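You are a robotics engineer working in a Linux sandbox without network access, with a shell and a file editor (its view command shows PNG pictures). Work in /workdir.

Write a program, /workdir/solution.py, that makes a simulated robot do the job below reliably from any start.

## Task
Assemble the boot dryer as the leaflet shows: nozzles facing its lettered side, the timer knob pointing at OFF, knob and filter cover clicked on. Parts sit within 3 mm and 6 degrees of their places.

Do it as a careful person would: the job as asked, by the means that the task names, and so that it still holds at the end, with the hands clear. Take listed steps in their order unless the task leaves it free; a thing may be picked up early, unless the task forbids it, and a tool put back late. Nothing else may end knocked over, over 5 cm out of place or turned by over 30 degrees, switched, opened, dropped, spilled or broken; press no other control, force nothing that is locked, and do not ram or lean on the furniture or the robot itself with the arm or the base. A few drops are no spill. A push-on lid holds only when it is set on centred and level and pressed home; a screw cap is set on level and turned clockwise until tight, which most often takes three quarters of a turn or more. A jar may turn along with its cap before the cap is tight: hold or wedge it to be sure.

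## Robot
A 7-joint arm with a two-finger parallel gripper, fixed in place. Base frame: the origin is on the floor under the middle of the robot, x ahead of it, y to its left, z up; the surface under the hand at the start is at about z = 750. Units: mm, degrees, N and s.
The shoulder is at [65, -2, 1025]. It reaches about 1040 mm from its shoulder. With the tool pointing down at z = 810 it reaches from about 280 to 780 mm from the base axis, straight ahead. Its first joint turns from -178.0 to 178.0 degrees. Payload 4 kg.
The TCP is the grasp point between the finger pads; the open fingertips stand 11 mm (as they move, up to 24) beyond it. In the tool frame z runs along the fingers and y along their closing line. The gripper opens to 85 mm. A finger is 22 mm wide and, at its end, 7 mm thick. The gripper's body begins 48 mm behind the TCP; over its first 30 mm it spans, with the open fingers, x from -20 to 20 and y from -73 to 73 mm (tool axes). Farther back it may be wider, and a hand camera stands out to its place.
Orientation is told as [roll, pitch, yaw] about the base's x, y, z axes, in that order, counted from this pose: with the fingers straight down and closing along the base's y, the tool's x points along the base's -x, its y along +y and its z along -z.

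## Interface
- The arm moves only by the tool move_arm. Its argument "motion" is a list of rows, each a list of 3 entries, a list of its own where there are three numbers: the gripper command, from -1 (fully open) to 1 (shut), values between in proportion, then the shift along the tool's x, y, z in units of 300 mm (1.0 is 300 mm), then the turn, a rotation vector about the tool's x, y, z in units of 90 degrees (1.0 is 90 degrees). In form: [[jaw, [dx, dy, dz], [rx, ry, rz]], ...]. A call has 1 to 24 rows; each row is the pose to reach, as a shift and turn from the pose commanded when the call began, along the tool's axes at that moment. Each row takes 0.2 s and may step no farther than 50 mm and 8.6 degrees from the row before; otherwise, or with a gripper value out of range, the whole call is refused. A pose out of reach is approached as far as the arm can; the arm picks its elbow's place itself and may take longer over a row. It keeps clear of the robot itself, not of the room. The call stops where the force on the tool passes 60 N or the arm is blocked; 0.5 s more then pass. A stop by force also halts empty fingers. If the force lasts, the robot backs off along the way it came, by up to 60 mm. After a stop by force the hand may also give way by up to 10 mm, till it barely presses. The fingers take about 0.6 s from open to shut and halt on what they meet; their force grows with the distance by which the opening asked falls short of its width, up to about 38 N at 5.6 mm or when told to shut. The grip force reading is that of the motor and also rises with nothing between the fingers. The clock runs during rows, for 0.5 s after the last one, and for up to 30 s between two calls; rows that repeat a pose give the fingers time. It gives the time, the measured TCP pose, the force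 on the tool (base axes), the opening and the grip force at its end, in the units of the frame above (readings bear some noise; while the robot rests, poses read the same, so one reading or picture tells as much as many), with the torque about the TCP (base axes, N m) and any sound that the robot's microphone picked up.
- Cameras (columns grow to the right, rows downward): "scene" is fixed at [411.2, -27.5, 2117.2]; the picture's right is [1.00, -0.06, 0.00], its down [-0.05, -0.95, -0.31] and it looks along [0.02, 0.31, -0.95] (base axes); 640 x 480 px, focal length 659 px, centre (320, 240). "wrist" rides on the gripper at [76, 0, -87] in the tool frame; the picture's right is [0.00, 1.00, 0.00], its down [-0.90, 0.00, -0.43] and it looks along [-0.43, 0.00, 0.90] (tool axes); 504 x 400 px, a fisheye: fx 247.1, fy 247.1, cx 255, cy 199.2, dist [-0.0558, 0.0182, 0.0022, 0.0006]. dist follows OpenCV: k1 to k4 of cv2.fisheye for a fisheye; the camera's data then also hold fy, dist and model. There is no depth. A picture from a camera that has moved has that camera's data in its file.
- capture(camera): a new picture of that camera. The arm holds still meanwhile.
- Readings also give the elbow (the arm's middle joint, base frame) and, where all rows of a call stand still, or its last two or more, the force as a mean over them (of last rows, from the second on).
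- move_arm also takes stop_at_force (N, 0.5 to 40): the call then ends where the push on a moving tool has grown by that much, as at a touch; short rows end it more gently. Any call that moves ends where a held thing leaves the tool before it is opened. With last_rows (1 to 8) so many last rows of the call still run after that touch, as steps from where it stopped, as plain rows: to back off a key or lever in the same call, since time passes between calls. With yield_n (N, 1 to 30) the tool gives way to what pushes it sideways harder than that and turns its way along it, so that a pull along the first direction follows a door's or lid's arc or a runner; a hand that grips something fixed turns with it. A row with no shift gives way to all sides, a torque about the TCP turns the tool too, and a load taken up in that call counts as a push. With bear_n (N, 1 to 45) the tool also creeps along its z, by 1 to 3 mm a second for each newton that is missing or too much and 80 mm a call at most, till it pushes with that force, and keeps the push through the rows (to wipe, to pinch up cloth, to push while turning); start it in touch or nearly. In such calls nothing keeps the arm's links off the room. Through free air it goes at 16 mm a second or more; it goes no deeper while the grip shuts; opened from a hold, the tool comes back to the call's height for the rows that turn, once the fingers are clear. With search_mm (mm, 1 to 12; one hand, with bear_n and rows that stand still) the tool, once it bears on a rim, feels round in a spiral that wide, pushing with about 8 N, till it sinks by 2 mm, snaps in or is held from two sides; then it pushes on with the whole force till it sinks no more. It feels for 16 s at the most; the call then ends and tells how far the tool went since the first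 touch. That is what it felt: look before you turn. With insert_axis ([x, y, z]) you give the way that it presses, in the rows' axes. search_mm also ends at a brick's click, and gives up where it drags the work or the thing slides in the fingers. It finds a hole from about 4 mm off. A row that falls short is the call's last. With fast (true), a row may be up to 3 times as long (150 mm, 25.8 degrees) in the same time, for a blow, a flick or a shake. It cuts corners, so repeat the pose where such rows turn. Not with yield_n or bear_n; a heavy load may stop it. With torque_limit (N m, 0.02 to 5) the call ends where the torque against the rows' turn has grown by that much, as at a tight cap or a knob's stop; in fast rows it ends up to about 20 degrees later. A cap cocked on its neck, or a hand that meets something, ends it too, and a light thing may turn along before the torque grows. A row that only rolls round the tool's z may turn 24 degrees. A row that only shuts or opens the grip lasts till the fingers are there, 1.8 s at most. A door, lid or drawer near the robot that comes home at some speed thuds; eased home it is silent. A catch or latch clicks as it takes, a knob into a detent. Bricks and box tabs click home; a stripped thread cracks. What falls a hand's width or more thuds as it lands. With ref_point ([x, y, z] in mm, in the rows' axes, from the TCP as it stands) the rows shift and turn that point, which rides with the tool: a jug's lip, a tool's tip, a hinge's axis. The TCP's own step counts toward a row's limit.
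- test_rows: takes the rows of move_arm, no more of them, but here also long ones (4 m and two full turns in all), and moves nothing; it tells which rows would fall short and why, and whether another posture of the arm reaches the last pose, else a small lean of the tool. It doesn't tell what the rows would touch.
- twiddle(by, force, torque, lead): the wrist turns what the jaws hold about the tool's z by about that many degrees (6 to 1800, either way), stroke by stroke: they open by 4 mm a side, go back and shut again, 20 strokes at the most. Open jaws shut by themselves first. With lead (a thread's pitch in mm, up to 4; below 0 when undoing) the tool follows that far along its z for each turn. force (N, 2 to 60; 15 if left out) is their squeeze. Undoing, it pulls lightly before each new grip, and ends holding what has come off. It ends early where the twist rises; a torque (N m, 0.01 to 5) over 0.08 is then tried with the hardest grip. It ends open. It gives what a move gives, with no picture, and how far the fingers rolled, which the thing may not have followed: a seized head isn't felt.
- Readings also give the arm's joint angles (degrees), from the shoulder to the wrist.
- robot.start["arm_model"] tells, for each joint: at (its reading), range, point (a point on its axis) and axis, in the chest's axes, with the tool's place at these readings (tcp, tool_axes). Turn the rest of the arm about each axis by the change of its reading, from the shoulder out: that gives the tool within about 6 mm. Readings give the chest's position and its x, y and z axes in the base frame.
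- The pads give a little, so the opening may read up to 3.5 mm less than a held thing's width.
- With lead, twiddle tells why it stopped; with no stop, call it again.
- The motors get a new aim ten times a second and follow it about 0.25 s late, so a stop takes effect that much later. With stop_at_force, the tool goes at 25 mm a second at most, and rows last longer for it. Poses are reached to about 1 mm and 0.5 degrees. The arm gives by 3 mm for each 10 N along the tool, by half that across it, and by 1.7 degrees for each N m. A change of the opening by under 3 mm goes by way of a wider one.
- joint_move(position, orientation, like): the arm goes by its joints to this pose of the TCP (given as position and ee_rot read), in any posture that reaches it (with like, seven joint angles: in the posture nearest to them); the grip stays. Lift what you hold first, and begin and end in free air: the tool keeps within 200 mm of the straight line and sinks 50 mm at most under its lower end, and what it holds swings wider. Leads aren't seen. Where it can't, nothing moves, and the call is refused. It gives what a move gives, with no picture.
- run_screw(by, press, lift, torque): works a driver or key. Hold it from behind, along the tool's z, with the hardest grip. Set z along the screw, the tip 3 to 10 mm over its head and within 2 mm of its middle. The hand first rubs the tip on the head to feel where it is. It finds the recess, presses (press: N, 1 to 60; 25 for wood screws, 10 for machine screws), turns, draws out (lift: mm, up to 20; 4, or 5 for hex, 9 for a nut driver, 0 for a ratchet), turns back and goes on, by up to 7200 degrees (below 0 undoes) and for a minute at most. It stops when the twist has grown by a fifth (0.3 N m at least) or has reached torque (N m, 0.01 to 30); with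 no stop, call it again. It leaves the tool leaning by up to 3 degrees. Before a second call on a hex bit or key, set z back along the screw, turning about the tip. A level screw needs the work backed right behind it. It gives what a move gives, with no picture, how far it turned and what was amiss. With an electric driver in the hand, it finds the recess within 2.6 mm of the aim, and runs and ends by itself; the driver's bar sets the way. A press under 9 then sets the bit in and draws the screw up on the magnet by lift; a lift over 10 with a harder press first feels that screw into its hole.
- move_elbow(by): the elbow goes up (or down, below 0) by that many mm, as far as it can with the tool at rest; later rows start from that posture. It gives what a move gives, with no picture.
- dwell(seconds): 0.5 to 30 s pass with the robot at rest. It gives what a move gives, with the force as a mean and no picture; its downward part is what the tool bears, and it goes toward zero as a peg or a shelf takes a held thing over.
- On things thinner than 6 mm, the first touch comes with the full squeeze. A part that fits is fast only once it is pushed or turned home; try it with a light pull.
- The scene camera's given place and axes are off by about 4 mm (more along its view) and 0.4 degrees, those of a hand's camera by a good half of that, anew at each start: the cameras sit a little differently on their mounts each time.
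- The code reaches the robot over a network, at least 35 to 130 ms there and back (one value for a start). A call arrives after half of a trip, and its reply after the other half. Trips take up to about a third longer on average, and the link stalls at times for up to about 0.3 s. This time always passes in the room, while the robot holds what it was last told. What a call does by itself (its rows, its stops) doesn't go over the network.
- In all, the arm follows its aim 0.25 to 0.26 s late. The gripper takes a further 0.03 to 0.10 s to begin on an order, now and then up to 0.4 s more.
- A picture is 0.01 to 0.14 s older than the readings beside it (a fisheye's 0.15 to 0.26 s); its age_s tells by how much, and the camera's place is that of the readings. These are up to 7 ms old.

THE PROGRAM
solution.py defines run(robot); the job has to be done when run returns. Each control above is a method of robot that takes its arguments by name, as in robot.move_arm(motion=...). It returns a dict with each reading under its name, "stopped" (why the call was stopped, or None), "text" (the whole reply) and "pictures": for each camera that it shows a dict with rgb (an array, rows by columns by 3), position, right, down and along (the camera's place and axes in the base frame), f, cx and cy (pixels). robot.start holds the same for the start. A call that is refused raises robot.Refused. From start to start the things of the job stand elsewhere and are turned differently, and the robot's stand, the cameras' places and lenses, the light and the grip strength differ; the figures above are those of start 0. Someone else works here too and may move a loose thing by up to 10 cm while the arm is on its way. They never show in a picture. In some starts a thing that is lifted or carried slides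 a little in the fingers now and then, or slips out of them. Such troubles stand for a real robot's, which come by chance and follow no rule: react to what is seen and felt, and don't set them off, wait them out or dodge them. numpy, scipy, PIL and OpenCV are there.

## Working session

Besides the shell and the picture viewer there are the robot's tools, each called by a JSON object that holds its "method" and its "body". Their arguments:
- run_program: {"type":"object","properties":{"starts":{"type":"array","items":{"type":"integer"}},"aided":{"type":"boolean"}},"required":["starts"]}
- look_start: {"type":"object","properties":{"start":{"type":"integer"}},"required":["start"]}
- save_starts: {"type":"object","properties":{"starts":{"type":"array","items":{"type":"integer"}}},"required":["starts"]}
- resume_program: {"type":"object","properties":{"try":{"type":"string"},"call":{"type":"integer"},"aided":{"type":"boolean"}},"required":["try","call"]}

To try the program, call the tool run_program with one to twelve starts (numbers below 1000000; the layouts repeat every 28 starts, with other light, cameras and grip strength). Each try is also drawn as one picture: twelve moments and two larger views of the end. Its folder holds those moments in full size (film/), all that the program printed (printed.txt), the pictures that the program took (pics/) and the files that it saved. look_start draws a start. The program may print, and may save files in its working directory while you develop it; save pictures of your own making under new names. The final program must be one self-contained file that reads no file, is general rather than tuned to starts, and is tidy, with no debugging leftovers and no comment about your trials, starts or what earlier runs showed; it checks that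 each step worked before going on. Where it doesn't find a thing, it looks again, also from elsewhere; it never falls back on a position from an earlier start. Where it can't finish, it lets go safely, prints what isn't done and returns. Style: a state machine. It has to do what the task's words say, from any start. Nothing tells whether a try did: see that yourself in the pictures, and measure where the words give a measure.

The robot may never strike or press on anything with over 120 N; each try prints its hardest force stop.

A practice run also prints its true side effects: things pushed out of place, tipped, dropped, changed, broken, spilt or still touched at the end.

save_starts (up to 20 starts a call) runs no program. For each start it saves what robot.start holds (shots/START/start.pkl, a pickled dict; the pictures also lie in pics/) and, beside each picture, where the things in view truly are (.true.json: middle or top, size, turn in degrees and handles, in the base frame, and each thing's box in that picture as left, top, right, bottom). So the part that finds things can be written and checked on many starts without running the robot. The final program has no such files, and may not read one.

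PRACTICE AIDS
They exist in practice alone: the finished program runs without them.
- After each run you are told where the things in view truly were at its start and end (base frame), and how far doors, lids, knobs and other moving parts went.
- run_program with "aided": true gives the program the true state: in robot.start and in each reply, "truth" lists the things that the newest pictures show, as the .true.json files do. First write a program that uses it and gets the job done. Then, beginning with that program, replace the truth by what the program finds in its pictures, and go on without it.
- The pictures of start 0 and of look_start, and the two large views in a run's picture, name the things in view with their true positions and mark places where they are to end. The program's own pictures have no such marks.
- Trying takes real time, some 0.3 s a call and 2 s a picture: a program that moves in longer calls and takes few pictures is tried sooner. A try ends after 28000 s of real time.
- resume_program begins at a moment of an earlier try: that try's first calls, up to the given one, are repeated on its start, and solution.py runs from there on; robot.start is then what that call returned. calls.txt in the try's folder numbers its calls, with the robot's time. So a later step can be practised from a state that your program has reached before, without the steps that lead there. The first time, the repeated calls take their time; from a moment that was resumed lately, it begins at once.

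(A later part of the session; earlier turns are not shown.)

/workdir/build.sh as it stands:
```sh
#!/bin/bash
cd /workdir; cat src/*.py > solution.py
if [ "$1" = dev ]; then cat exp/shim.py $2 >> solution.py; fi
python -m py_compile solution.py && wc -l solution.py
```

```bash
cd /workdir && cat src/60_arm.py src/65_scene.py
```

```text
# ----------------------------------------------------------------------------
# The arm: what it reaches, and the calls that move it.
# ----------------------------------------------------------------------------

CAMERA_OUTWARD = TOOL_DOWN @ yawed(180)
ROW_SHIFT, ROW_TURN, MOST_ROWS = 45.0, 8.0, 24
LEAST_RADIUS = 190.0    # of the wrist from the robot's column


class Reach:
    """The arm as shoulder, elbow and wrist, with the elbow up."""

    def __init__(self, start):
        model = start["arm_model"]
        points = np.array(model["point"], float)
        self.shoulder = np.array(start["chest position"]) + (*points[0, :2], points[1, 2])
        self.upper, self.fore = np.linalg.norm(points[[3, 5]] - points[[1, 3]], axis=1)
        self.hand = np.linalg.norm(model["tcp"] - points[5])
        self.longest = self.upper + self.fore - 6
        self.ranges = np.array(model["range"], float) + (3, -3)
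        self.ranges[4:] = (-100, 100), (10, self.ranges[5, 1]), self.ranges[6] + (5, -5)

    def wrist(self, tool):
        return tool[..., :3, 3] - self.hand * tool[..., :3, 2]

    def postures(self, tools):
        """For a stack of tool poses: whether the arm can take them, its joint angles, and the elbow's place."""
        span = self.wrist(tools) - self.shoulder
        distance = np.linalg.norm(span, axis=1)
        length = np.clip(distance, self.upper - self.fore + 1, self.longest)
        raised = np.arccos((self.upper ** 2 + length ** 2 - self.fore ** 2) / (2 * self.upper * length))
        bend = np.degrees(np.arccos((length ** 2 - self.upper ** 2 - self.fore ** 2) / (2 * self.upper * self.fore)))
        swing, pitch = heading(span), np.degrees(np.arccos(span[:, 2] / distance) - raised)
        upper_arm, forearm = (Rotation.from_euler("ZY", np.c_[swing, down], degrees=True) for down in (pitch, pitch + bend))
        hand = forearm.inv().as_matrix() @ tools[:, :3, :3]
        joints = np.c_[swing, pitch, 0 * swing, bend, -heading(hand[:, :, 2]), tilt_of(hand), heading(hand[:, 2])]
        possible = (length == distance) & (np.hypot(span[:, 0], span[:, 1]) > LEAST_RADIUS)
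        possible &= np.all((joints >= self.ranges[:, 0]) & (joints <= self.ranges[:, 1]), 1)
        possible &= np.abs(joints[:, 4] + joints[:, 6]) < self.ranges[6, 1]
        return possible, joints, self.shoulder + upper_arm.apply(UP * self.upper)

    def posture(self, tool):
        return tuple(values[0] for values in self.postures(tool[None]))

    def attainable(self, tool):
        """A pose near this one that the arm can take: drawn in or out, and less twisted if need be."""
        polar = self.polar(tool)
        easy = np.r_[polar[:3], 0, 25, polar[5] / 2]
        for values in np.linspace(polar, easy, 21):
            tool = self.from_polar(*values)
            span = self.wrist(tool) - self.shoulder
            radius = np.hypot(*span[:2])
            farthest = np.sqrt(max((self.longest - 1) ** 2 - span[2] ** 2, 0))
            tool = shifted(tool, np.r_[span[:2], 0] * (min(max(radius, LEAST_RADIUS + 10), farthest) / radius - 1))
            if self.posture(tool)[0]:
                break
        return tool

    def polar(self, tool):
        """Bearing, distance and height from the shoulder; lean (sideways, outward) and twist."""
        span = tool[:3, 3] - self.shoulder
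        local = yawed(-heading(span)) @ tool[:3, :3]
        axis = unit(np.cross(-UP, local[:, 2])) * (180 - tilt_of(local))
        twist = heading(turn(-axis) @ local[:, 0])
        return np.array([heading(span), np.hypot(*span[:2]), tool[2, 3], axis[0], -axis[1], twist])

    def from_polar(self, bearing, distance, height, sideways=0.0, outward=0.0, twist=0.0):
        position = np.r_[self.shoulder[:2], height] + yawed(bearing) @ (distance, 0, 0)
        return pose(position, yawed(bearing) @ turn([sideways, -outward, 0]) @ yawed(twist) @ CAMERA_OUTWARD)

    def arc(self, start, goal):
        """Poses on a way round the shoulder."""
        return [self.attainable(self.from_polar(*values)) for values in np.linspace(self.polar(start), self.polar(goal), 9)[1:]]

    def track(self, start, goal, step, via=()):
        """Level poses from start to goal, turning on the way so that the wrist never winds past its stop."""
        first, last = self.polar(start), self.polar(goal)
        corners = np.array([start[:3, 3], *via, goal[:3, 3]]) - self.shoulder
        run = np.r_[0, np.cumsum(flat_distance(corners[1:], corners[:-1]) + 1e-6)]
        bearing, _, _, sideways, outward, twist = last - first
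        steps = int(max(run[-1] / step, np.linalg.norm([sideways, outward, bearing + twist]) / (ROW_TURN - 1))) + 1
        places = np.array([np.interp(np.linspace(0, run[-1], steps + 1), run, corners[:, k]) for k in (0, 1)]).T
        return np.array([self.from_polar(heading(place), np.hypot(*place), first[2], *lean)
                         for place, lean in zip(places, np.linspace(first[3:], last[3:], steps + 1))])


def straight(start, goal, step=ROW_SHIFT):
    """Evenly spaced poses after start, up to goal."""
    shift, angle = goal[:3, 3] - start[:3, 3], turn_vector(start[:3, :3].T @ goal[:3, :3])
    steps = int(max(np.linalg.norm(shift) / step, np.linalg.norm(angle) / ROW_TURN)) + 1
    return [pose(start[:3, 3] + shift * k / steps, start[:3, :3] @ turn(angle * k / steps))
            for k in range(1, steps + 1)]


def plumb(tool):
    """The pose with the fingers swung to point straight down."""
    return pose(tool[:3, 3], tipped(-tool[:3, 2]) @ tool[:3, :3])


def backed_off(tool, distance):
    return shifted(tool, -distance * tool[..., :3, 2])


class Arm:
    """Moves the robot. Poses are in the frame in which the wrist camera's place is given."""

    def __init__(self, robot):
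        self.robot, self.reading = robot, robot.start
        self.reach = Reach(robot.start)
        self.lens = np.zeros(7)
        self.offset = np.zeros(3)
        self.jaw = -1.0
        self.clicked = False

    @property
    def tool(self):
        rotation = Rotation.from_euler("xyz", self.reading["ee_rot"], degrees=True).as_matrix() @ TOOL_DOWN
        return pose(self.reading["position"] + self.offset, rotation)

    @property
    def opening(self):
        return self.reading["width"]

    @property
    def push(self):
        """The force with which the surroundings hold the tool up."""
        return self.reading["wrist_force"][2]

    @property
    def tangled(self):
        """Whether the joints have drifted far from the elbow-up posture."""
        return np.abs(self.reach.posture(self.tool)[1] - self.reading["joint angles"]).max() > 60

    def look(self):
        view = View(self.robot.capture(camera="wrist")["pictures"]["wrist"], self.lens, self.opening)
        self.offset = view.tool[:3, 3] - self.reading["position"]
        return view

    def send(self, poses, **options):
        back = inverse(self.tool)
        rows = [[self.jaw, ((back @ p)[:3, 3] / 300).tolist(), (turn_vector(back @ p) / 90).tolist()] for p in poses]
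        self.reading = self.robot.move_arm(motion=rows, **options)
        sounds = "".join(line for line in self.reading["text"].splitlines() if line.startswith("heard"))
        self.clicked |= "snap" in sounds or "click" in sounds
        return not self.reading["stopped"]

    def follow(self, path, step=ROW_SHIFT, **options):
        """Go through the poses and come to rest. False if the arm was stopped or fell short."""
        path = list(path)
        while path:
            rows = []
            while path and len(rows) < MOST_ROWS - 2:
                leg = straight(rows[-1] if rows else self.tool, path[0], step)
                room = MOST_ROWS - 2 - len(rows)
                rows += leg[:room]
                if len(leg) <= room:
                    path.pop(0)
            if not self.send(rows + rows[-1:] * 2, **options):
                return False
            miss = inverse(self.tool) @ rows[-1]
            if np.linalg.norm(miss[:3, 3]) > 12 or np.linalg.norm(turn_vector(miss)) > 4:
                return False
        return True

    def settle(self, goal):
        """Go to a near pose, and correct until the tool is well within a millimetre of it."""
        for _ in range(3):
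            if not self.follow([goal], 10, stop_at_force=8) or flat_distance(self.tool[:3, 3], goal[:3, 3]) < 0.8:
                break

    def feel_down(self, force, radius):
        """Bear down on a rim and feel round until the held thing sinks in."""
        self.send([self.tool] * 4, bear_n=force, search_mm=radius, insert_axis=(-self.tool[2, :3]).tolist())

    def push_down(self, distance, force, step=1.0):
        self.follow([shifted(self.tool, -distance * UP)], step, stop_at_force=max(force - max(self.push, 0), 2))

    def ease_off(self):
        """Rise until the tool hardly presses; the arm gives by 0.3 mm for each newton."""
        if self.push > 2:
            self.follow([shifted(self.tool, 0.3 * self.push * UP)])

    def raise_elbow(self):
        possible, _, elbow = self.reach.posture(self.tool)
        sag = elbow[2] - self.reading["elbow"][2]
        if possible and sag > 30:
            self.reading = self.robot.move_elbow(by=float(sag))

    def mend_posture(self):
        """The elbow and the upper arm's roll drift in long moves. Only for use in free air."""
        self.raise_elbow()
        if abs(self.reading["joint angles"][2]) > 30:
            self.jump(self.tool)

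    def set_opening(self, opening):
        """Takes effect with the next move."""
        self.jaw = float(np.clip(1 - 2 * opening / FULL_OPENING, -1, 1))

    def grip(self, opening, at=None):
        self.set_opening(opening)
        return self.send([self.tool if at is None else at] * 5)

    def jump(self, goal):
        """Go by the joints, into the elbow-up posture."""
        possible, joints, _ = self.reach.posture(goal)
        if not possible:
            return False
        angles = Rotation.from_matrix(goal[:3, :3] @ TOOL_DOWN).as_euler("xyz", degrees=True)
        try:
            self.reading = self.robot.joint_move(position=(goal[:3, 3] - self.offset).tolist(),
                                                 orientation=angles.tolist(), like=joints.tolist())
        except self.robot.Refused:
            return False
        return not self.reading["stopped"]


# ----------------------------------------------------------------------------
# What is known of the table.
# ----------------------------------------------------------------------------

CLUTTER_HEIGHT = 40.0
FARTHEST_ASTRAY = 250.0     # beyond the kit's area
RELIEF_HALF, RELIEF_CELL = 800.0, 2.0


def disc(radius, cell):
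    return cv2.getStructuringElement(cv2.MORPH_ELLIPSE, (2 * int(radius / cell) + 1,) * 2)


@dataclass
class Scene:
    base: np.ndarray = None
    leaflet: np.ndarray = None
    loose: list = field(default_factory=list)
    filled: list = field(default_factory=list)
    clutter: np.ndarray = field(default_factory=lambda: np.zeros((0, 3)))
    refuted: list = field(default_factory=list)     # places where something only looked like a part
    unconfirmed: list = field(default_factory=list)     # places where a closer look did not bear a part out
    counted: set = field(default_factory=set)       # kinds of which every part has been seen
    tried: list = field(default_factory=list)       # places of the tool in shoves and failed grasps
    borders: np.ndarray = None      # of the area that the kit stands on, which is surely table
    ceiling: float = 0.0            # no lost part can reach higher

    @property
    def floor(self):
        return self.base[2, 3]

    @property
    def dryer(self):
        return dryer_shape(tuple(self.filled)), self.base

    def bodies(self, without=None):
        leaflet = [] if self.leaflet is None else [(LEAFLET.shape, self.leaflet)]
        return [self.dryer, *leaflet, *(part.body for part in self.loose if part is not without)]

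    def points(self, without=None):
        return np.vstack([apply(frame, shape.cloud) for shape, frame in self.bodies(without)])

    def place_of(self, seat):
        return self.base @ seat.frame

    def open_seats(self):
        """The empty seats of the first unfinished step."""
        remaining = ([seat for seat in step if seat not in self.filled] for step in STEPS)
        return next((seats for seats in remaining if seats), [])

    def missing(self, kind):
        needed = sum(seat.kind is kind for seat in SEATS if seat not in self.filled)
        return needed - sum(part.kind is kind for part in self.loose)

    @property
    def complete(self):
        return all(self.missing(kind) <= 0 for kind in PART_KINDS)

    def on_deck(self, point):
        return bool(np.all(np.abs(apply(inverse(self.base), point)[:2]) < DECK_HALF + 5))

    def inside(self, points):
        """How far the points lie within the kit's area."""
        return -np.max(points[..., :2] @ self.borders[:, :2].T + self.borders[:, 2], -1)

    def doubt(self, part):
        """How much less a match counts for what is known of its place."""
        cluttered = part.kind in self.counted and np.sum(flat_distance(self.clutter, part.centre) < 12) > 15
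        return 0.12 * cluttered + 0.15 * sum(np.linalg.norm(part.centre - place) < 10
                                             for place in self.refuted + self.unconfirmed)

    def has_room_for(self, part):
        """Whether a part could be there, given the table and the other things."""
        seated = [Thing(seat.kind, self.place_of(seat)) for seat in self.filled]
        buried = self.on_deck(part.centre) and part.centre[2] < self.floor + DECK_HEIGHT
        astray = self.borders is not None and self.inside(part.centre) < -FARTHEST_ASTRAY
        return not buried and not astray and all(
            np.linalg.norm(part.centre - other.centre) > 28 for other in self.loose + seated)

    def add(self, part):
        self.loose.append(part)
        if self.missing(part.kind) <= 0:
            self.counted.add(part.kind)
        self.clutter = self.clutter[flat_distance(self.clutter, part.centre) > part.kind.shape.radius]

    def loosen_nearest(self, place):
        """Count as loose the nearest seated part that can be lifted off. False if there is none."""
        tops = {seat.at: seat for seat in sorted(self.filled, key=lambda seat: seat.height) if seat.at in SOCKETS}
        for seat in sorted(tops.values(), key=lambda seat: flat_distance(self.place_of(seat)[:3, 3], place))[:1]:
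            if flat_distance(self.place_of(seat)[:3, 3], place) < 140:
                self.filled.remove(seat)
                self.loose.append(Thing(seat.kind, self.place_of(seat)))
                return True
        return False

    def set_aside(self, part):
        """Treat something that was taken for a part as clutter."""
        self.loose.remove(part)
        self.counted.discard(part.kind)
        self.refuted.append(part.centre)
        self.clutter = np.vstack([self.clutter, apply(part.frame, part.kind.shape.cloud)])

    def note_obstacle(self, tool, opening):
        tips = [(0, side * (opening / 2 + 4), tip_length(opening)) for side in (-1, 1)]
        self.clutter = np.vstack([self.clutter, apply(tool, tips)])

    def map_table(self, table):
        """Note the kit's area, and the things on the table that are no part of the kit."""
        fixed = [apply(frame, shape.corners) for shape, frame in self.bodies()[:len(self.bodies()) - len(self.loose)]]
        self.borders = ConvexHull(np.vstack([*fixed, *(part.centre for part in self.loose)])[:, :2]).equations
        covered = np.zeros(table.times_seen.shape, np.uint8)
        for part in self.loose:
            cells = (apply(part.frame, part.kind.shape.corners) - table.points[0, 0])[:, :2] / CELL
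            cv2.fillConvexPoly(covered, cv2.convexHull(cells.round().astype(np.int32)), 1)
        bare, covered = table.bare(), cv2.dilate(covered, disc(14, CELL)) > 0
        labels = cv2.connectedComponents(cv2.erode(np.uint8(bare), disc(4, CELL)))[1]
        near_base = (flat_distance(table.points, self.base[:3, 3]) < 200) & (labels > 0)
        top = np.uint8(labels == np.bincount(labels[near_base], minlength=2)[1:].argmax() + 1)
        outline = cv2.fillConvexPoly(np.zeros_like(top), cv2.convexHull(cv2.findNonZero(top)), 1) > 0
        strange = np.uint8(outline & ~bare & ~covered & (table.times_seen > 1))
        self.clutter = table.points[cv2.morphologyEx(strange, cv2.MORPH_OPEN, disc(8, CELL)) > 0] + CLUTTER_HEIGHT * UP


class Relief:
    """How high things stand on the table, on a grid."""

    def __init__(self, scene, points):
        self.floor, self.corner = scene.floor, scene.base[:2, 3] - RELIEF_HALF
        self.heights = np.zeros((int(2 * RELIEF_HALF / RELIEF_CELL),) * 2, np.float32)
        np.maximum.at(self.heights, self.cells(points), points[:, 2] - self.floor)
        self.heights = cv2.morphologyEx(self.heights, cv2.MORPH_CLOSE, disc(8, RELIEF_CELL))
        self._grown = {}

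    def cells(self, points):
        index = np.clip((points[..., :2] - self.corner) / RELIEF_CELL, 0, len(self.heights) - 1).astype(np.int32)
        return index[..., 1], index[..., 0]

    def shortfall(self, points, margin):
        """How far each set of points would have to rise to clear everything by the margin."""
        if margin not in self._grown:
            raised = np.where(self.heights > 0, self.heights + np.float32(0.7 * margin), np.float32(2.5))
            self._grown[margin] = cv2.dilate(raised, disc(margin, RELIEF_CELL)) + np.float32(self.floor)
        return (self._grown[margin][self.cells(points)] - points[..., 2]).max(-1)

    def resting_heights(self, points, middle, ticks):
        """The height of the origin of a cloud of points that is let down at each place of a square grid."""
        points = points[np.argsort(points[:, 2])]
        points = points[np.unique((points[:, :2] / 5).round(), axis=0, return_index=True)[1]]
        stride = round((ticks[1] - ticks[0]) / RELIEF_CELL)
        padded, size = np.pad(self.heights, 200), stride * len(ticks)
        corners = np.int32((points[:, :2] + middle[:2] + ticks[0] - self.corner) / RELIEF_CELL) + 200
        heights = np.zeros((len(ticks),) * 2, np.float32)
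        for (column, row), depth in zip(corners, np.float32(points[:, 2])):
            np.maximum(heights, padded[row:row + size:stride, column:column + size:stride] - depth, out=heights)
        return heights + self.floor

    def gaps(self, points):
        return points[:, 2] - self.floor - self.heights[self.cells(points)]

    def burial(self, points):
        """The share of the points that lie inside of things."""
        return np.mean(self.gaps(points) < -4)

    def supports(self, part):
        """Whether the part rests on what is there, neither floating nor buried."""
        points = apply(part.frame, part.kind.shape.cloud)
        return self.gaps(points).min() < 8 and self.burial(points) < 0.4

    def room(self, points):
        """The distance from each point to the nearest thing."""
        return cv2.distanceTransform(np.uint8(self.heights == 0), cv2.DIST_L2, 5)[self.cells(points)] * RELIEF_CELL
```

```bash
cd /workdir && cat src/70_plan.py
```

```text
# ----------------------------------------------------------------------------
# Planning: grasps, places to put a part, and ways between them.
# ----------------------------------------------------------------------------

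LEAST_GAP = 4
GAP_COSTS = ((16, 0.3), (12, 0.6), (8, 1.2), (LEAST_GAP, 4.0))     # for having less than that gap
STOPOVER_COST, MAKESHIFT_COST, SHOVE_COST, CLEARING_COST = 5.0, 5.0, 18.0, 25.0
RETRY_COST = 4.0        # for each try in vain at the same place
MOST_LEAN = 72.0
PARTS_TOP = 100.0       # no loose part stands taller
SURVEY_HEIGHT = 315.0   # of the TCP over the table; clears the leaflets
CARRYING_GAP = 30.0     # under a carried part: it has not far to fall, and room to slide
LOOK_HEIGHT = 15.0      # above a seat's hover height, for the first look at it
SHOVE_RUN_UP = 7.0
WITHDRAWAL = 60.0       # of the open hand from a part that it has let go
SPINS = np.array([pose(rotation=yawed(angle)) for angle in range(0, 360, 15)])
NO_WAY = np.inf


@lru_cache(maxsize=32)
def hand_points(opening):
    """Points on the surface of the hand."""
    points = []
    for boxes, spacing in ((finger_boxes(opening)[:-2], 12), (finger_boxes(opening)[-2:] + HOUSING_BOXES, 24)):
        for low, high in boxes:
            ticks = [np.linspace(a, b, int((b - a) / spacing) + 2) for a, b in zip(low, high)]
            grid = np.array(list(itertools.product(*ticks)))
            points.append(grid[np.any((grid == low) | (grid == high), 1)])
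    return np.vstack(points)


def hand_gap(tool, opening, points):
    """The distance from the hand to the nearest of the points."""
    low, high = np.array(finger_boxes(opening) + HOUSING_BOXES, float).transpose(1, 0, 2)[:, :, None]
    local = apply(inverse(tool), points)
    return np.linalg.norm(np.maximum(np.maximum(low - local, local - high), 0), axis=-1).min()


@dataclass
class Grasps:
    """Tool poses in a part's frame. Those of one family differ only by a turn about the part's axis."""
    tools: np.ndarray
    costs: np.ndarray
    families: np.ndarray

    def among(self, which):
        return Grasps(self.tools[which], self.costs[which], self.families[which])

    def best_kin(self, costs):
        """For each grasp, the index of the cheapest one in its family."""
        order = np.lexsort((costs, self.families))
        return order[np.searchsorted(self.families[order], self.families)]


@lru_cache(maxsize=None)
def grasps_of(kind, makeshift=False):
    """The grasps with the pads flat on the part's sides."""
    def fits(tool):
        return (hand_gap(tool, kind.width + 6, kind.shape.cloud) > 0.5 and
                all(hand_gap(backed_off(tool, back), kind.width + 12, kind.shape.cloud) > 2.5 for back in (20, 40)))

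    found = []
    holds = [(hold, MAKESHIFT_COST) for hold in kind.makeshifts] if makeshift else zip(kind.holds, itertools.count(0, 0.6))
    for (hold, cost), lean in itertools.product(holds, range(-180, 180, 10)):
        section = pose((0, -hold.ahead, hold.height), turn([hold.tilt, 0, 0]))
        tools = backed_off(section @ SPINS @ pose(rotation=turn([0, lean, 0]) @ TOOL_DOWN),
                           tip_length(kind.width) - hold.overshoot)
        if kind is NOZZLE:
            found += [([tool], cost) for tool in (tools if hold.round else tools[6::12]) if fits(tool)]
        elif fits(tools[0]):
            found.append((tools, cost))
    rows = [(tool, cost, family) for family, (tools, cost) in enumerate(found) for tool in tools]
    return Grasps(*map(np.array, zip(*rows)))


def hover_height(seat):
    return (seat.hover if seat else 5) + LOOK_HEIGHT


@dataclass
class Transfer:
    """A plan to take a part to a seat, or to a place on the table if seat is None."""
    part: Thing
    grip: np.ndarray        # the part's pose in the tool frame
    opening: float          # of the fingers as they come down around it
    goal: np.ndarray        # the part's pose in its place
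    seat: Seat
    cost: float

    @property
    def pick(self):
        return self.part.frame @ inverse(self.grip)

    @property
    def release(self):
        return self.goal @ inverse(self.grip)

    @property
    def hover(self):
        return shifted(self.release, hover_height(self.seat) * UP)


@dataclass
class Shove:
    """A plan to push a part with the shut fingers to where it can be grasped."""
    part: Thing
    start: np.ndarray       # of the tool
    shift: np.ndarray
    cost: float


class Planner:
    """Plans the handling of one part (or none) among the other things as they stand now."""

    def __init__(self, reach, scene, part=None):
        self.reach, self.scene, self.part = reach, scene, part
        points, suspects = scene.points(part), [scene.clutter]
        if not scene.complete:      # a lost part may be anywhere on top of the dryer
            above = apply(scene.base, scene.dryer[0].cloud) + PARTS_TOP * UP
            suspects.append(np.minimum(above, (np.inf, np.inf, scene.ceiling)))
        self.known, self.all = Relief(scene, points), Relief(scene, np.vstack([points, *suspects]))

    # ---- costs of stacks of tool poses -------------------------------------

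    def arm_points(self, tools, opening):
        """Points on the hand and on the underside of the forearm."""
        wrists, elbows = self.reach.wrist(tools), self.reach.postures(tools)[2]
        axis = np.linspace(wrists, (wrists + elbows) / 2, 5, axis=1)
        underside = np.vstack([ring(55, 0, sides=8), ring(40, -40, sides=8), ring(0, -55, sides=1)])
        forearm = (axis[:, :, None] + underside).reshape(len(tools), -1, 3)
        return np.hstack([apply(tools, hand_points(round(opening))), forearm])

    def strain(self, tools):
        """The cost of poses by their lean and by how near they take the arm to its limits."""
        possible, joints, _ = self.reach.postures(tools)
        lean, bend, twist = 180 - tilt_of(tools), joints[:, 3], np.abs(joints[:, 6])
        costs = ((lean / 30) ** 2 + 2 * np.maximum(-tools[:, 2, 0], 0) + ramp(bend, 35, 15) + ramp(bend, 130, 142)
                 + 0.2 * (twist / 180) ** 2 + ramp(twist, 140, 170))
        for nearby in (backed_off(tools, 70), shifted(tools, 45 * UP)):
            possible &= self.reach.postures(nearby)[0]
        return np.where(possible & (lean < MOST_LEAN), costs, NO_WAY)

    def handling(self, tools, opening, least_gap=LEAST_GAP):
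        """The cost of coming to these poses, or of leaving them, along the fingers."""
        def tightness(some):
            costs, tight = np.zeros(len(some)), np.arange(len(some))
            points = np.hstack([self.arm_points(backed_off(some, back), opening) for back in (0, 30, 65)])
            for relief, gap, cost in [(self.all, *limit) for limit in GAP_COSTS] + [(self.known, least_gap, NO_WAY)]:
                short = relief.shortfall(points, gap) > 0
                tight, points = tight[short], points[short]
                costs[tight] += cost
            return costs

        costs = self.strain(tools)
        fair = costs < NO_WAY
        costs[fair] += in_batches(tightness, tools[fair])
        return costs

    def let_go_heights(self, tools):
        """How far above its place the part has to be let go, so that the fingers stay clear."""
        points = apply(tools, hand_points(round(self.part.kind.width + 12)))
        return np.maximum(self.known.shortfall(points, LEAST_GAP) + 0.01, 0)

    def placing(self, tools, seat, most_fall):
        """The cost of putting the part down with these poses."""
        costs = self.strain(tools)
        fair = np.flatnonzero(costs < NO_WAY)
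        heights = self.let_go_heights(tools[fair]) if most_fall else np.zeros(len(fair))
        costs[fair] = self.handling(shifted(tools[fair], np.minimum(heights, most_fall)[:, None] * UP),
                                    self.part.kind.width + 12) + heights / (10 if seat else 2)
        return costs

    def seating(self, grasps, seat):
        """For each grasp, the cost of seating the part and the tool's pose for it."""
        tools = self.scene.place_of(seat) @ grasps.tools
        costs = self.placing(tools, seat, 0 if seat.kind.clicks else seat.depth - 7)
        kin = slice(None) if seat.kind.directed else grasps.best_kin(costs)
        return costs[kin], tools[kin]

    def retrying(self, tools):
        """The cost of coming again to where the fingers have been in vain."""
        return sum(RETRY_COST * (np.linalg.norm(tools[:, :3, 3] - place, axis=1) < 20) for place in self.scene.tried)

    def picking(self, frame, makeshift=False):
        """The part's grasps, and for each the cost of taking it so and the opening to come with."""
        grasps = grasps_of(self.part.kind, makeshift)
        tools, least_gap = frame @ grasps.tools, LEAST_GAP // 2 if makeshift else LEAST_GAP
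        openings = np.minimum(self.part.kind.width + np.array([14, 8] if makeshift else [24, 12]), FULL_OPENING)
        costs = np.array([self.handling(tools, opening, least_gap) + k for k, opening in enumerate(openings)])
        sight = np.linspace(CAMERA_IN_TOOL[:3, 3], (0, 0, 15), 12)[:-3]
        blind = self.known.shortfall(apply(tools, sight), 8) > 0
        return grasps, costs.min(0) + grasps.costs + 2 * blind + self.retrying(tools), openings[costs.argmin(0)]

    def prospect(self, frame, in_hand):
        """The cost of the whole way from this pose of the part, with a few grasps to choose from."""
        grasps, picking, _ = self.picking(frame)
        cost, unhindered = np.sort(picking + in_hand)[2], np.min(self.strain(frame @ grasps.tools) + in_hand)
        if cost < unhindered + MAKESHIFT_COST + 3:
            return cost
        return min(cost, np.sort(self.picking(frame, True)[1])[2] + unhindered)

    # ---- ways to the seat --------------------------------------------------

    def table_grid(self, spacing, inside):
        ticks = span(RELIEF_HALF, spacing)
        places = self.scene.base[:3, 3] + [(x, y, 0) for x in ticks for y in ticks]
        return places[self.scene.inside(places) > inside]

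    @cached_property
    def spots(self):
        """Free places on the table: where the part is, and the roomiest ones near it."""
        part, places = self.part, self.table_grid(15, 25)
        room = self.all.room(places)
        merit = np.minimum(room, 120) - 0.1 * flat_distance(places, part.centre)
        fallen = not part.upright and self.all.room(part.centre) > part.kind.shape.radius + 8
        chosen = [part.centre] if fallen and self.scene.inside(part.centre) > 0 else []
        for k in np.argsort(-merit):
            if len(chosen) < 8 and room[k] > part.kind.shape.radius + 15 and all(
                    flat_distance(places[k], other) > 70 for other in chosen):
                chosen.append(places[k])
        return chosen

    @cached_property
    def stopovers(self):
        """Resting poses of the part at the free places."""
        part, kind = self.part, self.part.kind
        rotations = list(SPINS[:None if kind is NOZZLE else 1, :3, :3])
        if not part.upright:
            lying = max(kind.rests, key=lambda rest: rest[2] @ part.frame[2, :3]) if kind is NOZZLE else ON_SIDE
            rotations += list(SPINS[::2, :3, :3] @ lying)
        if kind.clicks and tilt_of(part.frame) > 100:
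            rotations.append(INVERTED)
        return [Thing(kind, resting_pose(kind, rotation, spot, self.scene.floor))
                for spot in self.spots for rotation in rotations]

    def setting_down(self, grasps, most_fall=0):
        """For each stopover and grasp, the cost of that pose, and the best grasp of the same family."""
        costs = np.array([self.placing(stop.frame @ grasps.tools, None, most_fall) for stop in self.stopovers])
        return costs, np.array([grasps.best_kin(row) for row in costs])

    def costs_onward(self, seat):
        """The cost of the way to the seat from each stopover, and from the hand for each grasp."""
        grasps = grasps_of(self.part.kind)
        costs, kin = self.setting_down(grasps)
        seating = self.seating(grasps, seat)[0]
        seating = seating[grasps.best_kin(seating)]
        straight_on = np.array([seating + (0 if stop.ready else NO_WAY) for stop in self.stopovers])
        onward = np.full(len(costs), NO_WAY)
        for _ in range(4):
            by_table = (np.take_along_axis(costs, kin, 1) + onward[:, None]).min(0)
            onward = (costs + grasps.costs + np.minimum(straight_on, by_table)).min(1) + STOPOVER_COST
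        due = self.part.ready and seat in self.scene.open_seats()
        return onward, np.minimum(seating, by_table) if due else by_table

    def to_seat(self, grasps, picking, openings, seat):
        """The best transfer straight to the seat; its cost is NO_WAY if there is none."""
        costs, tools = self.seating(grasps, seat)
        k = np.argmin(costs + picking)
        grip = inverse(grasps.tools[k])
        return Transfer(self.part, grip, openings[k], tools[k] @ grip, seat, costs[k] + picking[k])

    def to_table(self, grasps, picking, openings, onward, most_fall=0):
        """The best transfer to a stopover, given the cost of going on from each."""
        usable = np.isin(grasps.families, grasps.families[picking <= picking.min() + 12])
        grasps, picking, openings = grasps.among(usable), picking[usable], openings[usable]
        costs, kin = self.setting_down(grasps, most_fall)
        ways = np.array([flat_distance(stop.centre, self.part.centre) / 300 for stop in self.stopovers])
        costs = np.take_along_axis(costs, kin, 1) + picking + (onward + ways)[:, None]
        stop, k = np.unravel_index(costs.argmin(), costs.shape)
        grip = inverse(grasps.tools[k])
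        release = self.stopovers[stop].frame @ grasps.tools[kin[stop, k]]
        return Transfer(self.part, grip, openings[k], release @ grip, None, costs[stop, k])

    def direct(self, seat):
        grasps, picking, openings = self.picking(self.part.frame)
        way = flat_distance(self.part.centre, self.scene.place_of(seat)[:3, 3]) / 300
        return self.to_seat(grasps, picking + (way if self.part.ready else NO_WAY), openings, seat)

    def indirect(self, seat, makeshift=False):
        return self.to_table(*self.picking(self.part.frame, makeshift), self.costs_onward(seat)[0])

    def out_of_the_way(self, place):
        """A transfer that clears the part away from a place."""
        onward = [NO_WAY if flat_distance(stop.centre, place) < 150 else 3 * (not stop.upright) for stop in self.stopovers]
        return self.to_table(*self.picking(self.part.frame), np.array(onward))

    def as_held(self, move, seat):
        """The best way on for a part that is already in the hand: to the seat if one is given, or to the table."""
        spins = SPINS[:1 if self.part.kind is NOZZLE else None]
        grasps = Grasps(spins @ inverse(move.grip), np.zeros(len(spins)), np.zeros(len(spins), int))
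        picking, openings = np.r_[0, np.full(len(spins) - 1, NO_WAY)], np.full(len(spins), move.opening)
        if seat:
            return self.to_seat(grasps, picking, openings, seat)
        onward = np.array([15.0 * (not stop.upright) for stop in self.stopovers])
        return self.to_table(grasps, picking, openings, onward, 15)

    def pushing_poses(self, way):
        """Poses of the shut hand with its tips just behind the part, for a push along a level direction."""
        centre, cloud = self.part.centre, apply(self.part.frame, self.part.kind.shape.cloud)
        in_line = cloud[np.abs((cloud - centre) @ np.cross(UP, way)) < 12]
        behind = centre + way * (((in_line - centre) @ way).min() - SHOVE_RUN_UP - 10)
        leans = [turn([*lean, 0]) for lean in itertools.product(span(45, 9), repeat=2) if np.hypot(*lean) <= 45]
        tools = np.array([pose(behind, lean @ yawed(heading(way) + angle) @ TOOL_DOWN)
                          for lean in leans for angle in range(0, 360, 45)])
        tools = backed_off(tools, tip_length(0))
        tools = shifted(tools, np.outer(cloud[:, 2].min() + 7 - apply(tools, hand_points(0))[..., 2].min(1), UP))
        return tools[[min(hand_gap(backed_off(tool, back), 0, cloud[::2]) for back in (0, 25)) > 3 for tool in tools]]

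    def shoves(self, in_hand):
        """Pushes towards places where the part can be grasped. Those that would set it rolling cost more."""
        part, scene = self.part, self.scene
        rolls = part.kind is not NOZZLE and 45 < tilt_of(part.frame) < 135
        cloud = apply(part.frame, part.kind.shape.cloud)
        for angle in range(0, 360, 45):
            way = yawed(heading(part.frame[:, 2] if rolls else scene.base[:, 0]) + angle)[:, 0]
            front = part.centre + way * ((cloud - part.centre) @ way).max()
            tools, stroke = self.pushing_poses(way), None
            if not len(tools):
                continue
            costs, risk = self.handling(tools, 0), 8 if rolls and angle % 180 else 0
            for distance in range(20, 240, 20):
                shift, run = distance * way, (distance + SHOVE_RUN_UP) * way
                pushing = self.handling(shifted(tools, run), 0)
                costs = np.maximum(costs, pushing)
                if costs.min() < NO_WAY:
                    stroke = Shove(part, tools[costs.argmin()], run, costs.min() + risk + np.max(self.retrying(tools)))
                hemmed = (self.all.shortfall((front + shift)[None], 10) > 0
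                          or self.known.burial(cloud + shift) > self.known.burial(cloud) + 0.02)
                astray = scene.inside(front + shift) < min(scene.inside(front), 0) - 30
                if hemmed or astray or not stroke or pushing.min() == NO_WAY:
                    break
                afterwards = self.prospect(shifted(part.frame, shift), in_hand)
                yield replace(stroke, cost=SHOVE_COST + stroke.cost + afterwards + distance / 40)

    # ---- ways through the air ----------------------------------------------

    def standoff(self, tool):
        """The pose behind a grasp from which the hand looks, clear above the loose parts."""
        rise = self.scene.floor + PARTS_TOP + 12 - apply(tool, hand_points(FULL_OPENING))[:, 2].min()
        choices = (backed_off(tool, back) for back in np.linspace(np.clip(rise / -tool[2, 2], 70, 125), 70, 4))
        return next((choice for choice in choices if self.reach.posture(choice)[0]), backed_off(tool, 70))

    def lift(self, tools, opening, grip=None):
        """How far the poses must rise: a load stays low, an empty hand above all loose parts."""
        points = self.arm_points(tools, opening)
        if grip is None:
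            height = PARTS_TOP + 35
        else:
            height, points = CARRYING_GAP, np.hstack([points, apply(tools @ grip, self.part.kind.shape.cloud[::3])])
        return np.maximum(self.all.shortfall(points, 18) + 12, self.scene.floor + height - points[..., 2].min(1))

    def cleared(self, tool, opening, grip=None):
        """A pose near this one that is attainable and clear of everything."""
        for _ in range(3):
            tool = self.reach.attainable(shifted(tool, max(self.lift(tool[None], opening, grip)[0], 0) * UP))
        return tool

    def against_table(self, tool, grip):
        """A pose near this one from which the camera sees the held part with bare table behind it."""
        centre = apply(tool @ grip, self.part.kind.shape.centre)
        ray = unit(centre - apply(tool, CAMERA_IN_TOOL[:3, 3]))
        behind = centre + ray * min((centre[2] - self.scene.floor) / max(-ray[2], 0.1), 250)
        places = self.table_grid(20, 0)
        place = places[np.argmax(np.minimum(self.all.room(places), 55) - 0.15 * flat_distance(places, behind))]
        return self.cleared(shifted(tool, (place - behind) * (1, 1, 0)), self.part.kind.width, grip)

    def viewpoints(self, target, distance, styles):
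        """Free tool poses that look at target, one for each (sideways lean, outward lean, twist)."""
        bearing = heading(target - self.reach.shoulder)
        aim = CAMERA_IN_TOOL[:3, 3] + turn([0, -14, 0]) @ UP * distance
        for style in styles:
            rotation = self.reach.from_polar(bearing, 0, 0, *style)[:3, :3]
            tool = pose(target - rotation @ aim, rotation)
            if self.scene.borders is not None and self.scene.inside(tool[:3, 3]) < -120:
                tool[2, 3] = max(tool[2, 3], self.scene.floor + SURVEY_HEIGHT)
            yield self.cleared(self.reach.attainable(tool), FULL_OPENING)

    def route(self, start, goal, opening, step, grip=None):
        """Poses that rise from start and lead to above goal. A load goes where a fall would do least harm."""
        def way(via):
            tools = self.reach.track(start, goal, step, via)
            heights = np.r_[start[2, 3], start[2, 3] + self.lift(tools, opening, grip), goal[2, 3]]
            heights = np.max([heights[:-2], heights[1:-1], heights[2:]], 0)
            run = np.cumsum(np.r_[0, flat_distance(tools[1:, :3, 3], tools[:-1, :3, 3]) + 5])
            tools[:, 2, 3] = np.max(heights - np.abs(run - run[:, None]), 1)
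            harm = 1 + 20 * ~self.reach.postures(tools)[0] + (tools[:, 2, 3] - min(start[2, 3], goal[2, 3])) / 40
            if grip is not None:
                places = apply(tools @ grip, self.part.kind.shape.centre[None])[:, 0]
                harm *= 1 + ramp(self.scene.inside(places), 50, -50) + (self.all.heights[self.all.cells(places)] > 0)
            return np.trapezoid(harm, run), tools

        detours = [] if self.scene.borders is None else self.table_grid(150 if grip is None else 60, 0)
        length = flat_distance(start[:3, 3], goal[:3, 3])
        ways = [way([place]) for place in detours
                if flat_distance(start[:3, 3], place) + flat_distance(place, goal[:3, 3]) < 1.5 * length + 50]
        tools = min([way([]), *ways], key=lambda option: option[0])[1]
        possible = self.reach.postures(tools)[0]
        return [tool if fine else self.cleared(tool, opening, grip) for tool, fine in zip(tools, possible)]


def plan_next(reach, scene, parts, seat):
    """The next transfer or shove towards filling the seat with one of the parts, or None.
    The more roundabout ways are worked out only if the plainer ones are poor."""
    def making_room():
        in_hand = with_spots[0].costs_onward(seat)[1]
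        yield from with_spots[0].shoves(in_hand)
        part = with_spots[0].part
        afterwards = Planner(reach, replace(scene, loose=[part]), part).prospect(part.frame, in_hand)
        neighbours = [other for other in scene.loose if 0 < flat_distance(other.centre, part.centre) < 150]
        for other in sorted(neighbours, key=lambda other: flat_distance(other.centre, part.centre)):
            planner = Planner(reach, scene, other)
            if planner.spots and (move := planner.out_of_the_way(part.centre)).cost < NO_WAY:
                yield replace(move, cost=CLEARING_COST + min(afterwards, 2 * CLEARING_COST))
                break

    planners = [Planner(reach, scene, part) for part in parts]
    with_spots = [planner for planner in planners if planner.spots]
    stages = ((0, lambda: [planner.direct(seat) for planner in planners if seat in scene.open_seats()]),
              (STOPOVER_COST + 2, lambda: [planner.indirect(seat) for planner in with_spots]),
              (MAKESHIFT_COST + 15, lambda: [planner.indirect(seat, True) for planner in with_spots]),
              (SHOVE_COST + 12, making_room if with_spots else list))
    best = None
    for worth_from, options in stages:
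        if best is None or best.cost > worth_from:
            best = min((plan for plan in (best, *options()) if plan and plan.cost < NO_WAY),
                       key=lambda plan: plan.cost, default=None)
    return best
```

```bash
cd /workdir && cp -r src src_v5 && ./build.sh && awk 'length>120 {print FILENAME":"FNR": "length}' src/*.py; cat > unused.py <<'E'
import ast,sys,collections,re
src=open('solution.py').read(); t=ast.parse(src)
uses=collections.Counter()
for n in ast.walk(t):
    if isinstance(n,ast.Name) and isinstance(n.ctx,ast.Load): uses[n.id]+=1
    if isinstance(n,ast.Attribute) and isinstance(n.ctx,ast.Load): uses[n.attr]+=1
for n in ast.walk(t):
    if isinstance(n,(ast.FunctionDef,ast.ClassDef)) and not uses[n.name] and not uses[n.name.upper()] and not n.name.startswith('__'): print('def',n.name)
    if isinstance(n,ast.Name) and isinstance(n.ctx,ast.Store) and not uses[n.id] and n.id!='_': print('name',n.id,n.lineno)
    if isinstance(n,ast.Attribute) and isinstance(n.ctx,ast.Store) and not uses[n.attr]: print('attr',n.attr,n.lineno)
    if isinstance(n,(ast.Import,ast.ImportFrom)):
        for a in n.names:
            if not uses[a.asname or a.name]: print('import',a.name)
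    if isinstance(n,ast.FunctionDef):
        loc={m.id for m in ast.walk(n) if isinstance(m,ast.Name) and isinstance(m.ctx,ast.Load)}
        for m in ast.walk(n):
            if isinstance(m,ast.Name) and isinstance(m.ctx,ast.Store) and m.id not in loc and m.id!='_': print('local',n.name,m.id,m.lineno)
        for a in n.args.args:
            if a.arg not in loc and a.arg!='self': print('arg',n.name,a.arg)
E
python unused.py; grep -n "#" solution.py | grep -v "^[0-9]*:# ---" | head -80
```

```text
2610 solution.py
src/45_find.py:189: 123
src/47_fallen.py:141: 124
src/47_fallen.py:170: 125
src/60_arm.py:34: 124
src/60_arm.py:73: 128
src/70_plan.py:63: 123
src/70_plan.py:284: 123
src/80_job.py:160: 123
src/80_job.py:345: 123
src/80_job.py:352: 129
14:# Rigid motions. A pose is a 4 x 4 matrix; lengths in mm, angles in degrees.
95:# Shapes: surfaces lofted through rings, with a rough colour for each band.
212:# The kit. Every part has its origin under its axis; nozzle mouths, the knob's
213:# pointer and the base's lettered side all face -y.
272:    overshoot: float            # how far the fingertips go past it
274:    tilt: float = 0.0           # of the part's cross-section there
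275:    round: bool = True          # if not, the pads must be on the part's left and right
283:    width: float = 0.0          # between the pads
284:    holds: tuple = ()           # the best first
285:    makeshifts: tuple = ()      # shallow holds, to get it out of a tight place
286:    rests: tuple = (UPRIGHT, ON_SIDE, INVERTED)     # its ways to lie on a level surface
287:    directed: bool = False      # its turn about the vertical matters
291:# The directions in a fallen nozzle that may point up: on a side, on its back, or on its mouth.
324:    height: float   # of the seated part's underside
325:    depth: float    # how far it slides in after it meets the rim
326:    hover: float    # how far above its place it can be moved sideways
333:# The leaflet's steps in their order; seats within one step may be filled in any order.
351:    propped: bool = False       # it does not lie freely on the table
352:    parked: bool = False        # the hand has laid it in a free place
393:# The hand, as boxes in the tool frame.
433:# Vision: the outline of a shape is matched to the edges in pictures.
434:# A "body" is a pair of a shape and its pose.
702:# Finding things on the table.
852:    if thing.kind is FILTER and thing.propped and thing.upright:    # black in a dark well, it has no outline
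858:    if thing.kind is TUBE and thing.upright:    # its sides may be as grey as the table, but its bore is dark
937:        doubt = 0.002 if shape.radius > 35 else 0.006      # per degree; a squat part's outline hardly shows a tilt
955:# Finding fallen parts, which may lie in any way on the table or on other things.
958:UNSURE = 0.35       # the evidence from a pixel that tells nothing
959:HALO_WEIGHT = 0.5   # of a part's colour outside its outline, against that inside
1118:        if kind is FILTER:      # its ends are alike
1131:# The arm: what it reaches, and the calls that move it.
1136:LEAST_RADIUS = 190.0    # of the wrist from the robot's column
1347:# What is known of the table.
1351:FARTHEST_ASTRAY = 250.0     # beyond the kit's area
1366:    refuted: list = field(default_factory=list)     # places where something only looked like a part
1367:    unconfirmed: list = field(default_factory=list)     # places where a closer look did not bear a part out
1368:    counted: set = field(default_factory=set)       # kinds of which every part has been seen
1369:    tried: list = field(default_factory=list)       # places of the tool in shoves and failed grasps
1370:    borders: np.ndarray = None      # of the area that the kit stands on, which is surely table
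1371:    ceiling: float = 0.0            # no lost part can reach higher
1520:# Planning: grasps, places to put a part, and ways between them.
1524:GAP_COSTS = ((16, 0.3), (12, 0.6), (8, 1.2), (LEAST_GAP, 4.0))     # for having less than that gap
1526:RETRY_COST = 4.0        # for each try in vain at the same place
1528:PARTS_TOP = 100.0       # no loose part stands taller
1529:SURVEY_HEIGHT = 315.0   # of the TCP over the table; clears the leaflets
1530:CARRYING_GAP = 30.0     # under a carried part: it has not far to fall, and room to slide
1531:LOOK_HEIGHT = 15.0      # above a seat's hover height, for the first look at it
1533:WITHDRAWAL = 60.0       # of the open hand from a part that it has let go
1602:    grip: np.ndarray        # the part's pose in the tool frame
1603:    opening: float          # of the fingers as they come down around it
1604:    goal: np.ndarray        # the part's pose in its place
1625:    start: np.ndarray       # of the tool
1636:        if not scene.complete:      # a lost part may be anywhere on top of the dryer
1641:    # ---- costs of stacks of tool poses -------------------------------------
1720:    # ---- ways to the seat --------------------------------------------------
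1853:    # ---- ways through the air ----------------------------------------------
1949:# The job, as a state machine. Each state is a method that returns the next state.
1956:FREE_STEP, LOADED_STEP = 40.0, 20.0     # per row
1957:MOST_SETBACKS = 20                      # for one seat
1960:ALL_ROUND = ((-15, 10, 100), (0, 40, 0), (0, 0, 0), (15, 10, -100))     # from the left, near, far and right
1992:        self.move = None        # the transfer in progress
1993:        self.push = None        # the shove in progress
1994:        self.gauge = None       # only while a part is in the hand
1995:        self.views = []         # of the part that is about to be grasped
1996:        self.hints = []         # places to look at for missing parts
1997:        self.misses = 0         # failed tries to seat the part with this grasp
1998:        self.setbacks = 0       # since the last part was fitted
2000:        self.swept = False      # the whole table has been searched, and a part is still missing
2001:        self.searches = 0       # in vain, for the part that is needed next
2020:    # ---- moving ------------------------------------------------------------
2078:    # ---- looking -----------------------------------------------------------
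2199:        if kind is FILTER:      # it shows only by hiding the well's rim
2233:    # ---- states: finding things --------------------------------------------
2338:    # ---- states: taking a part ---------------------------------------------
2449:    # ---- states: putting it in its place -----------------------------------
2576:    # ---- states: ending ----------------------------------------------------
```

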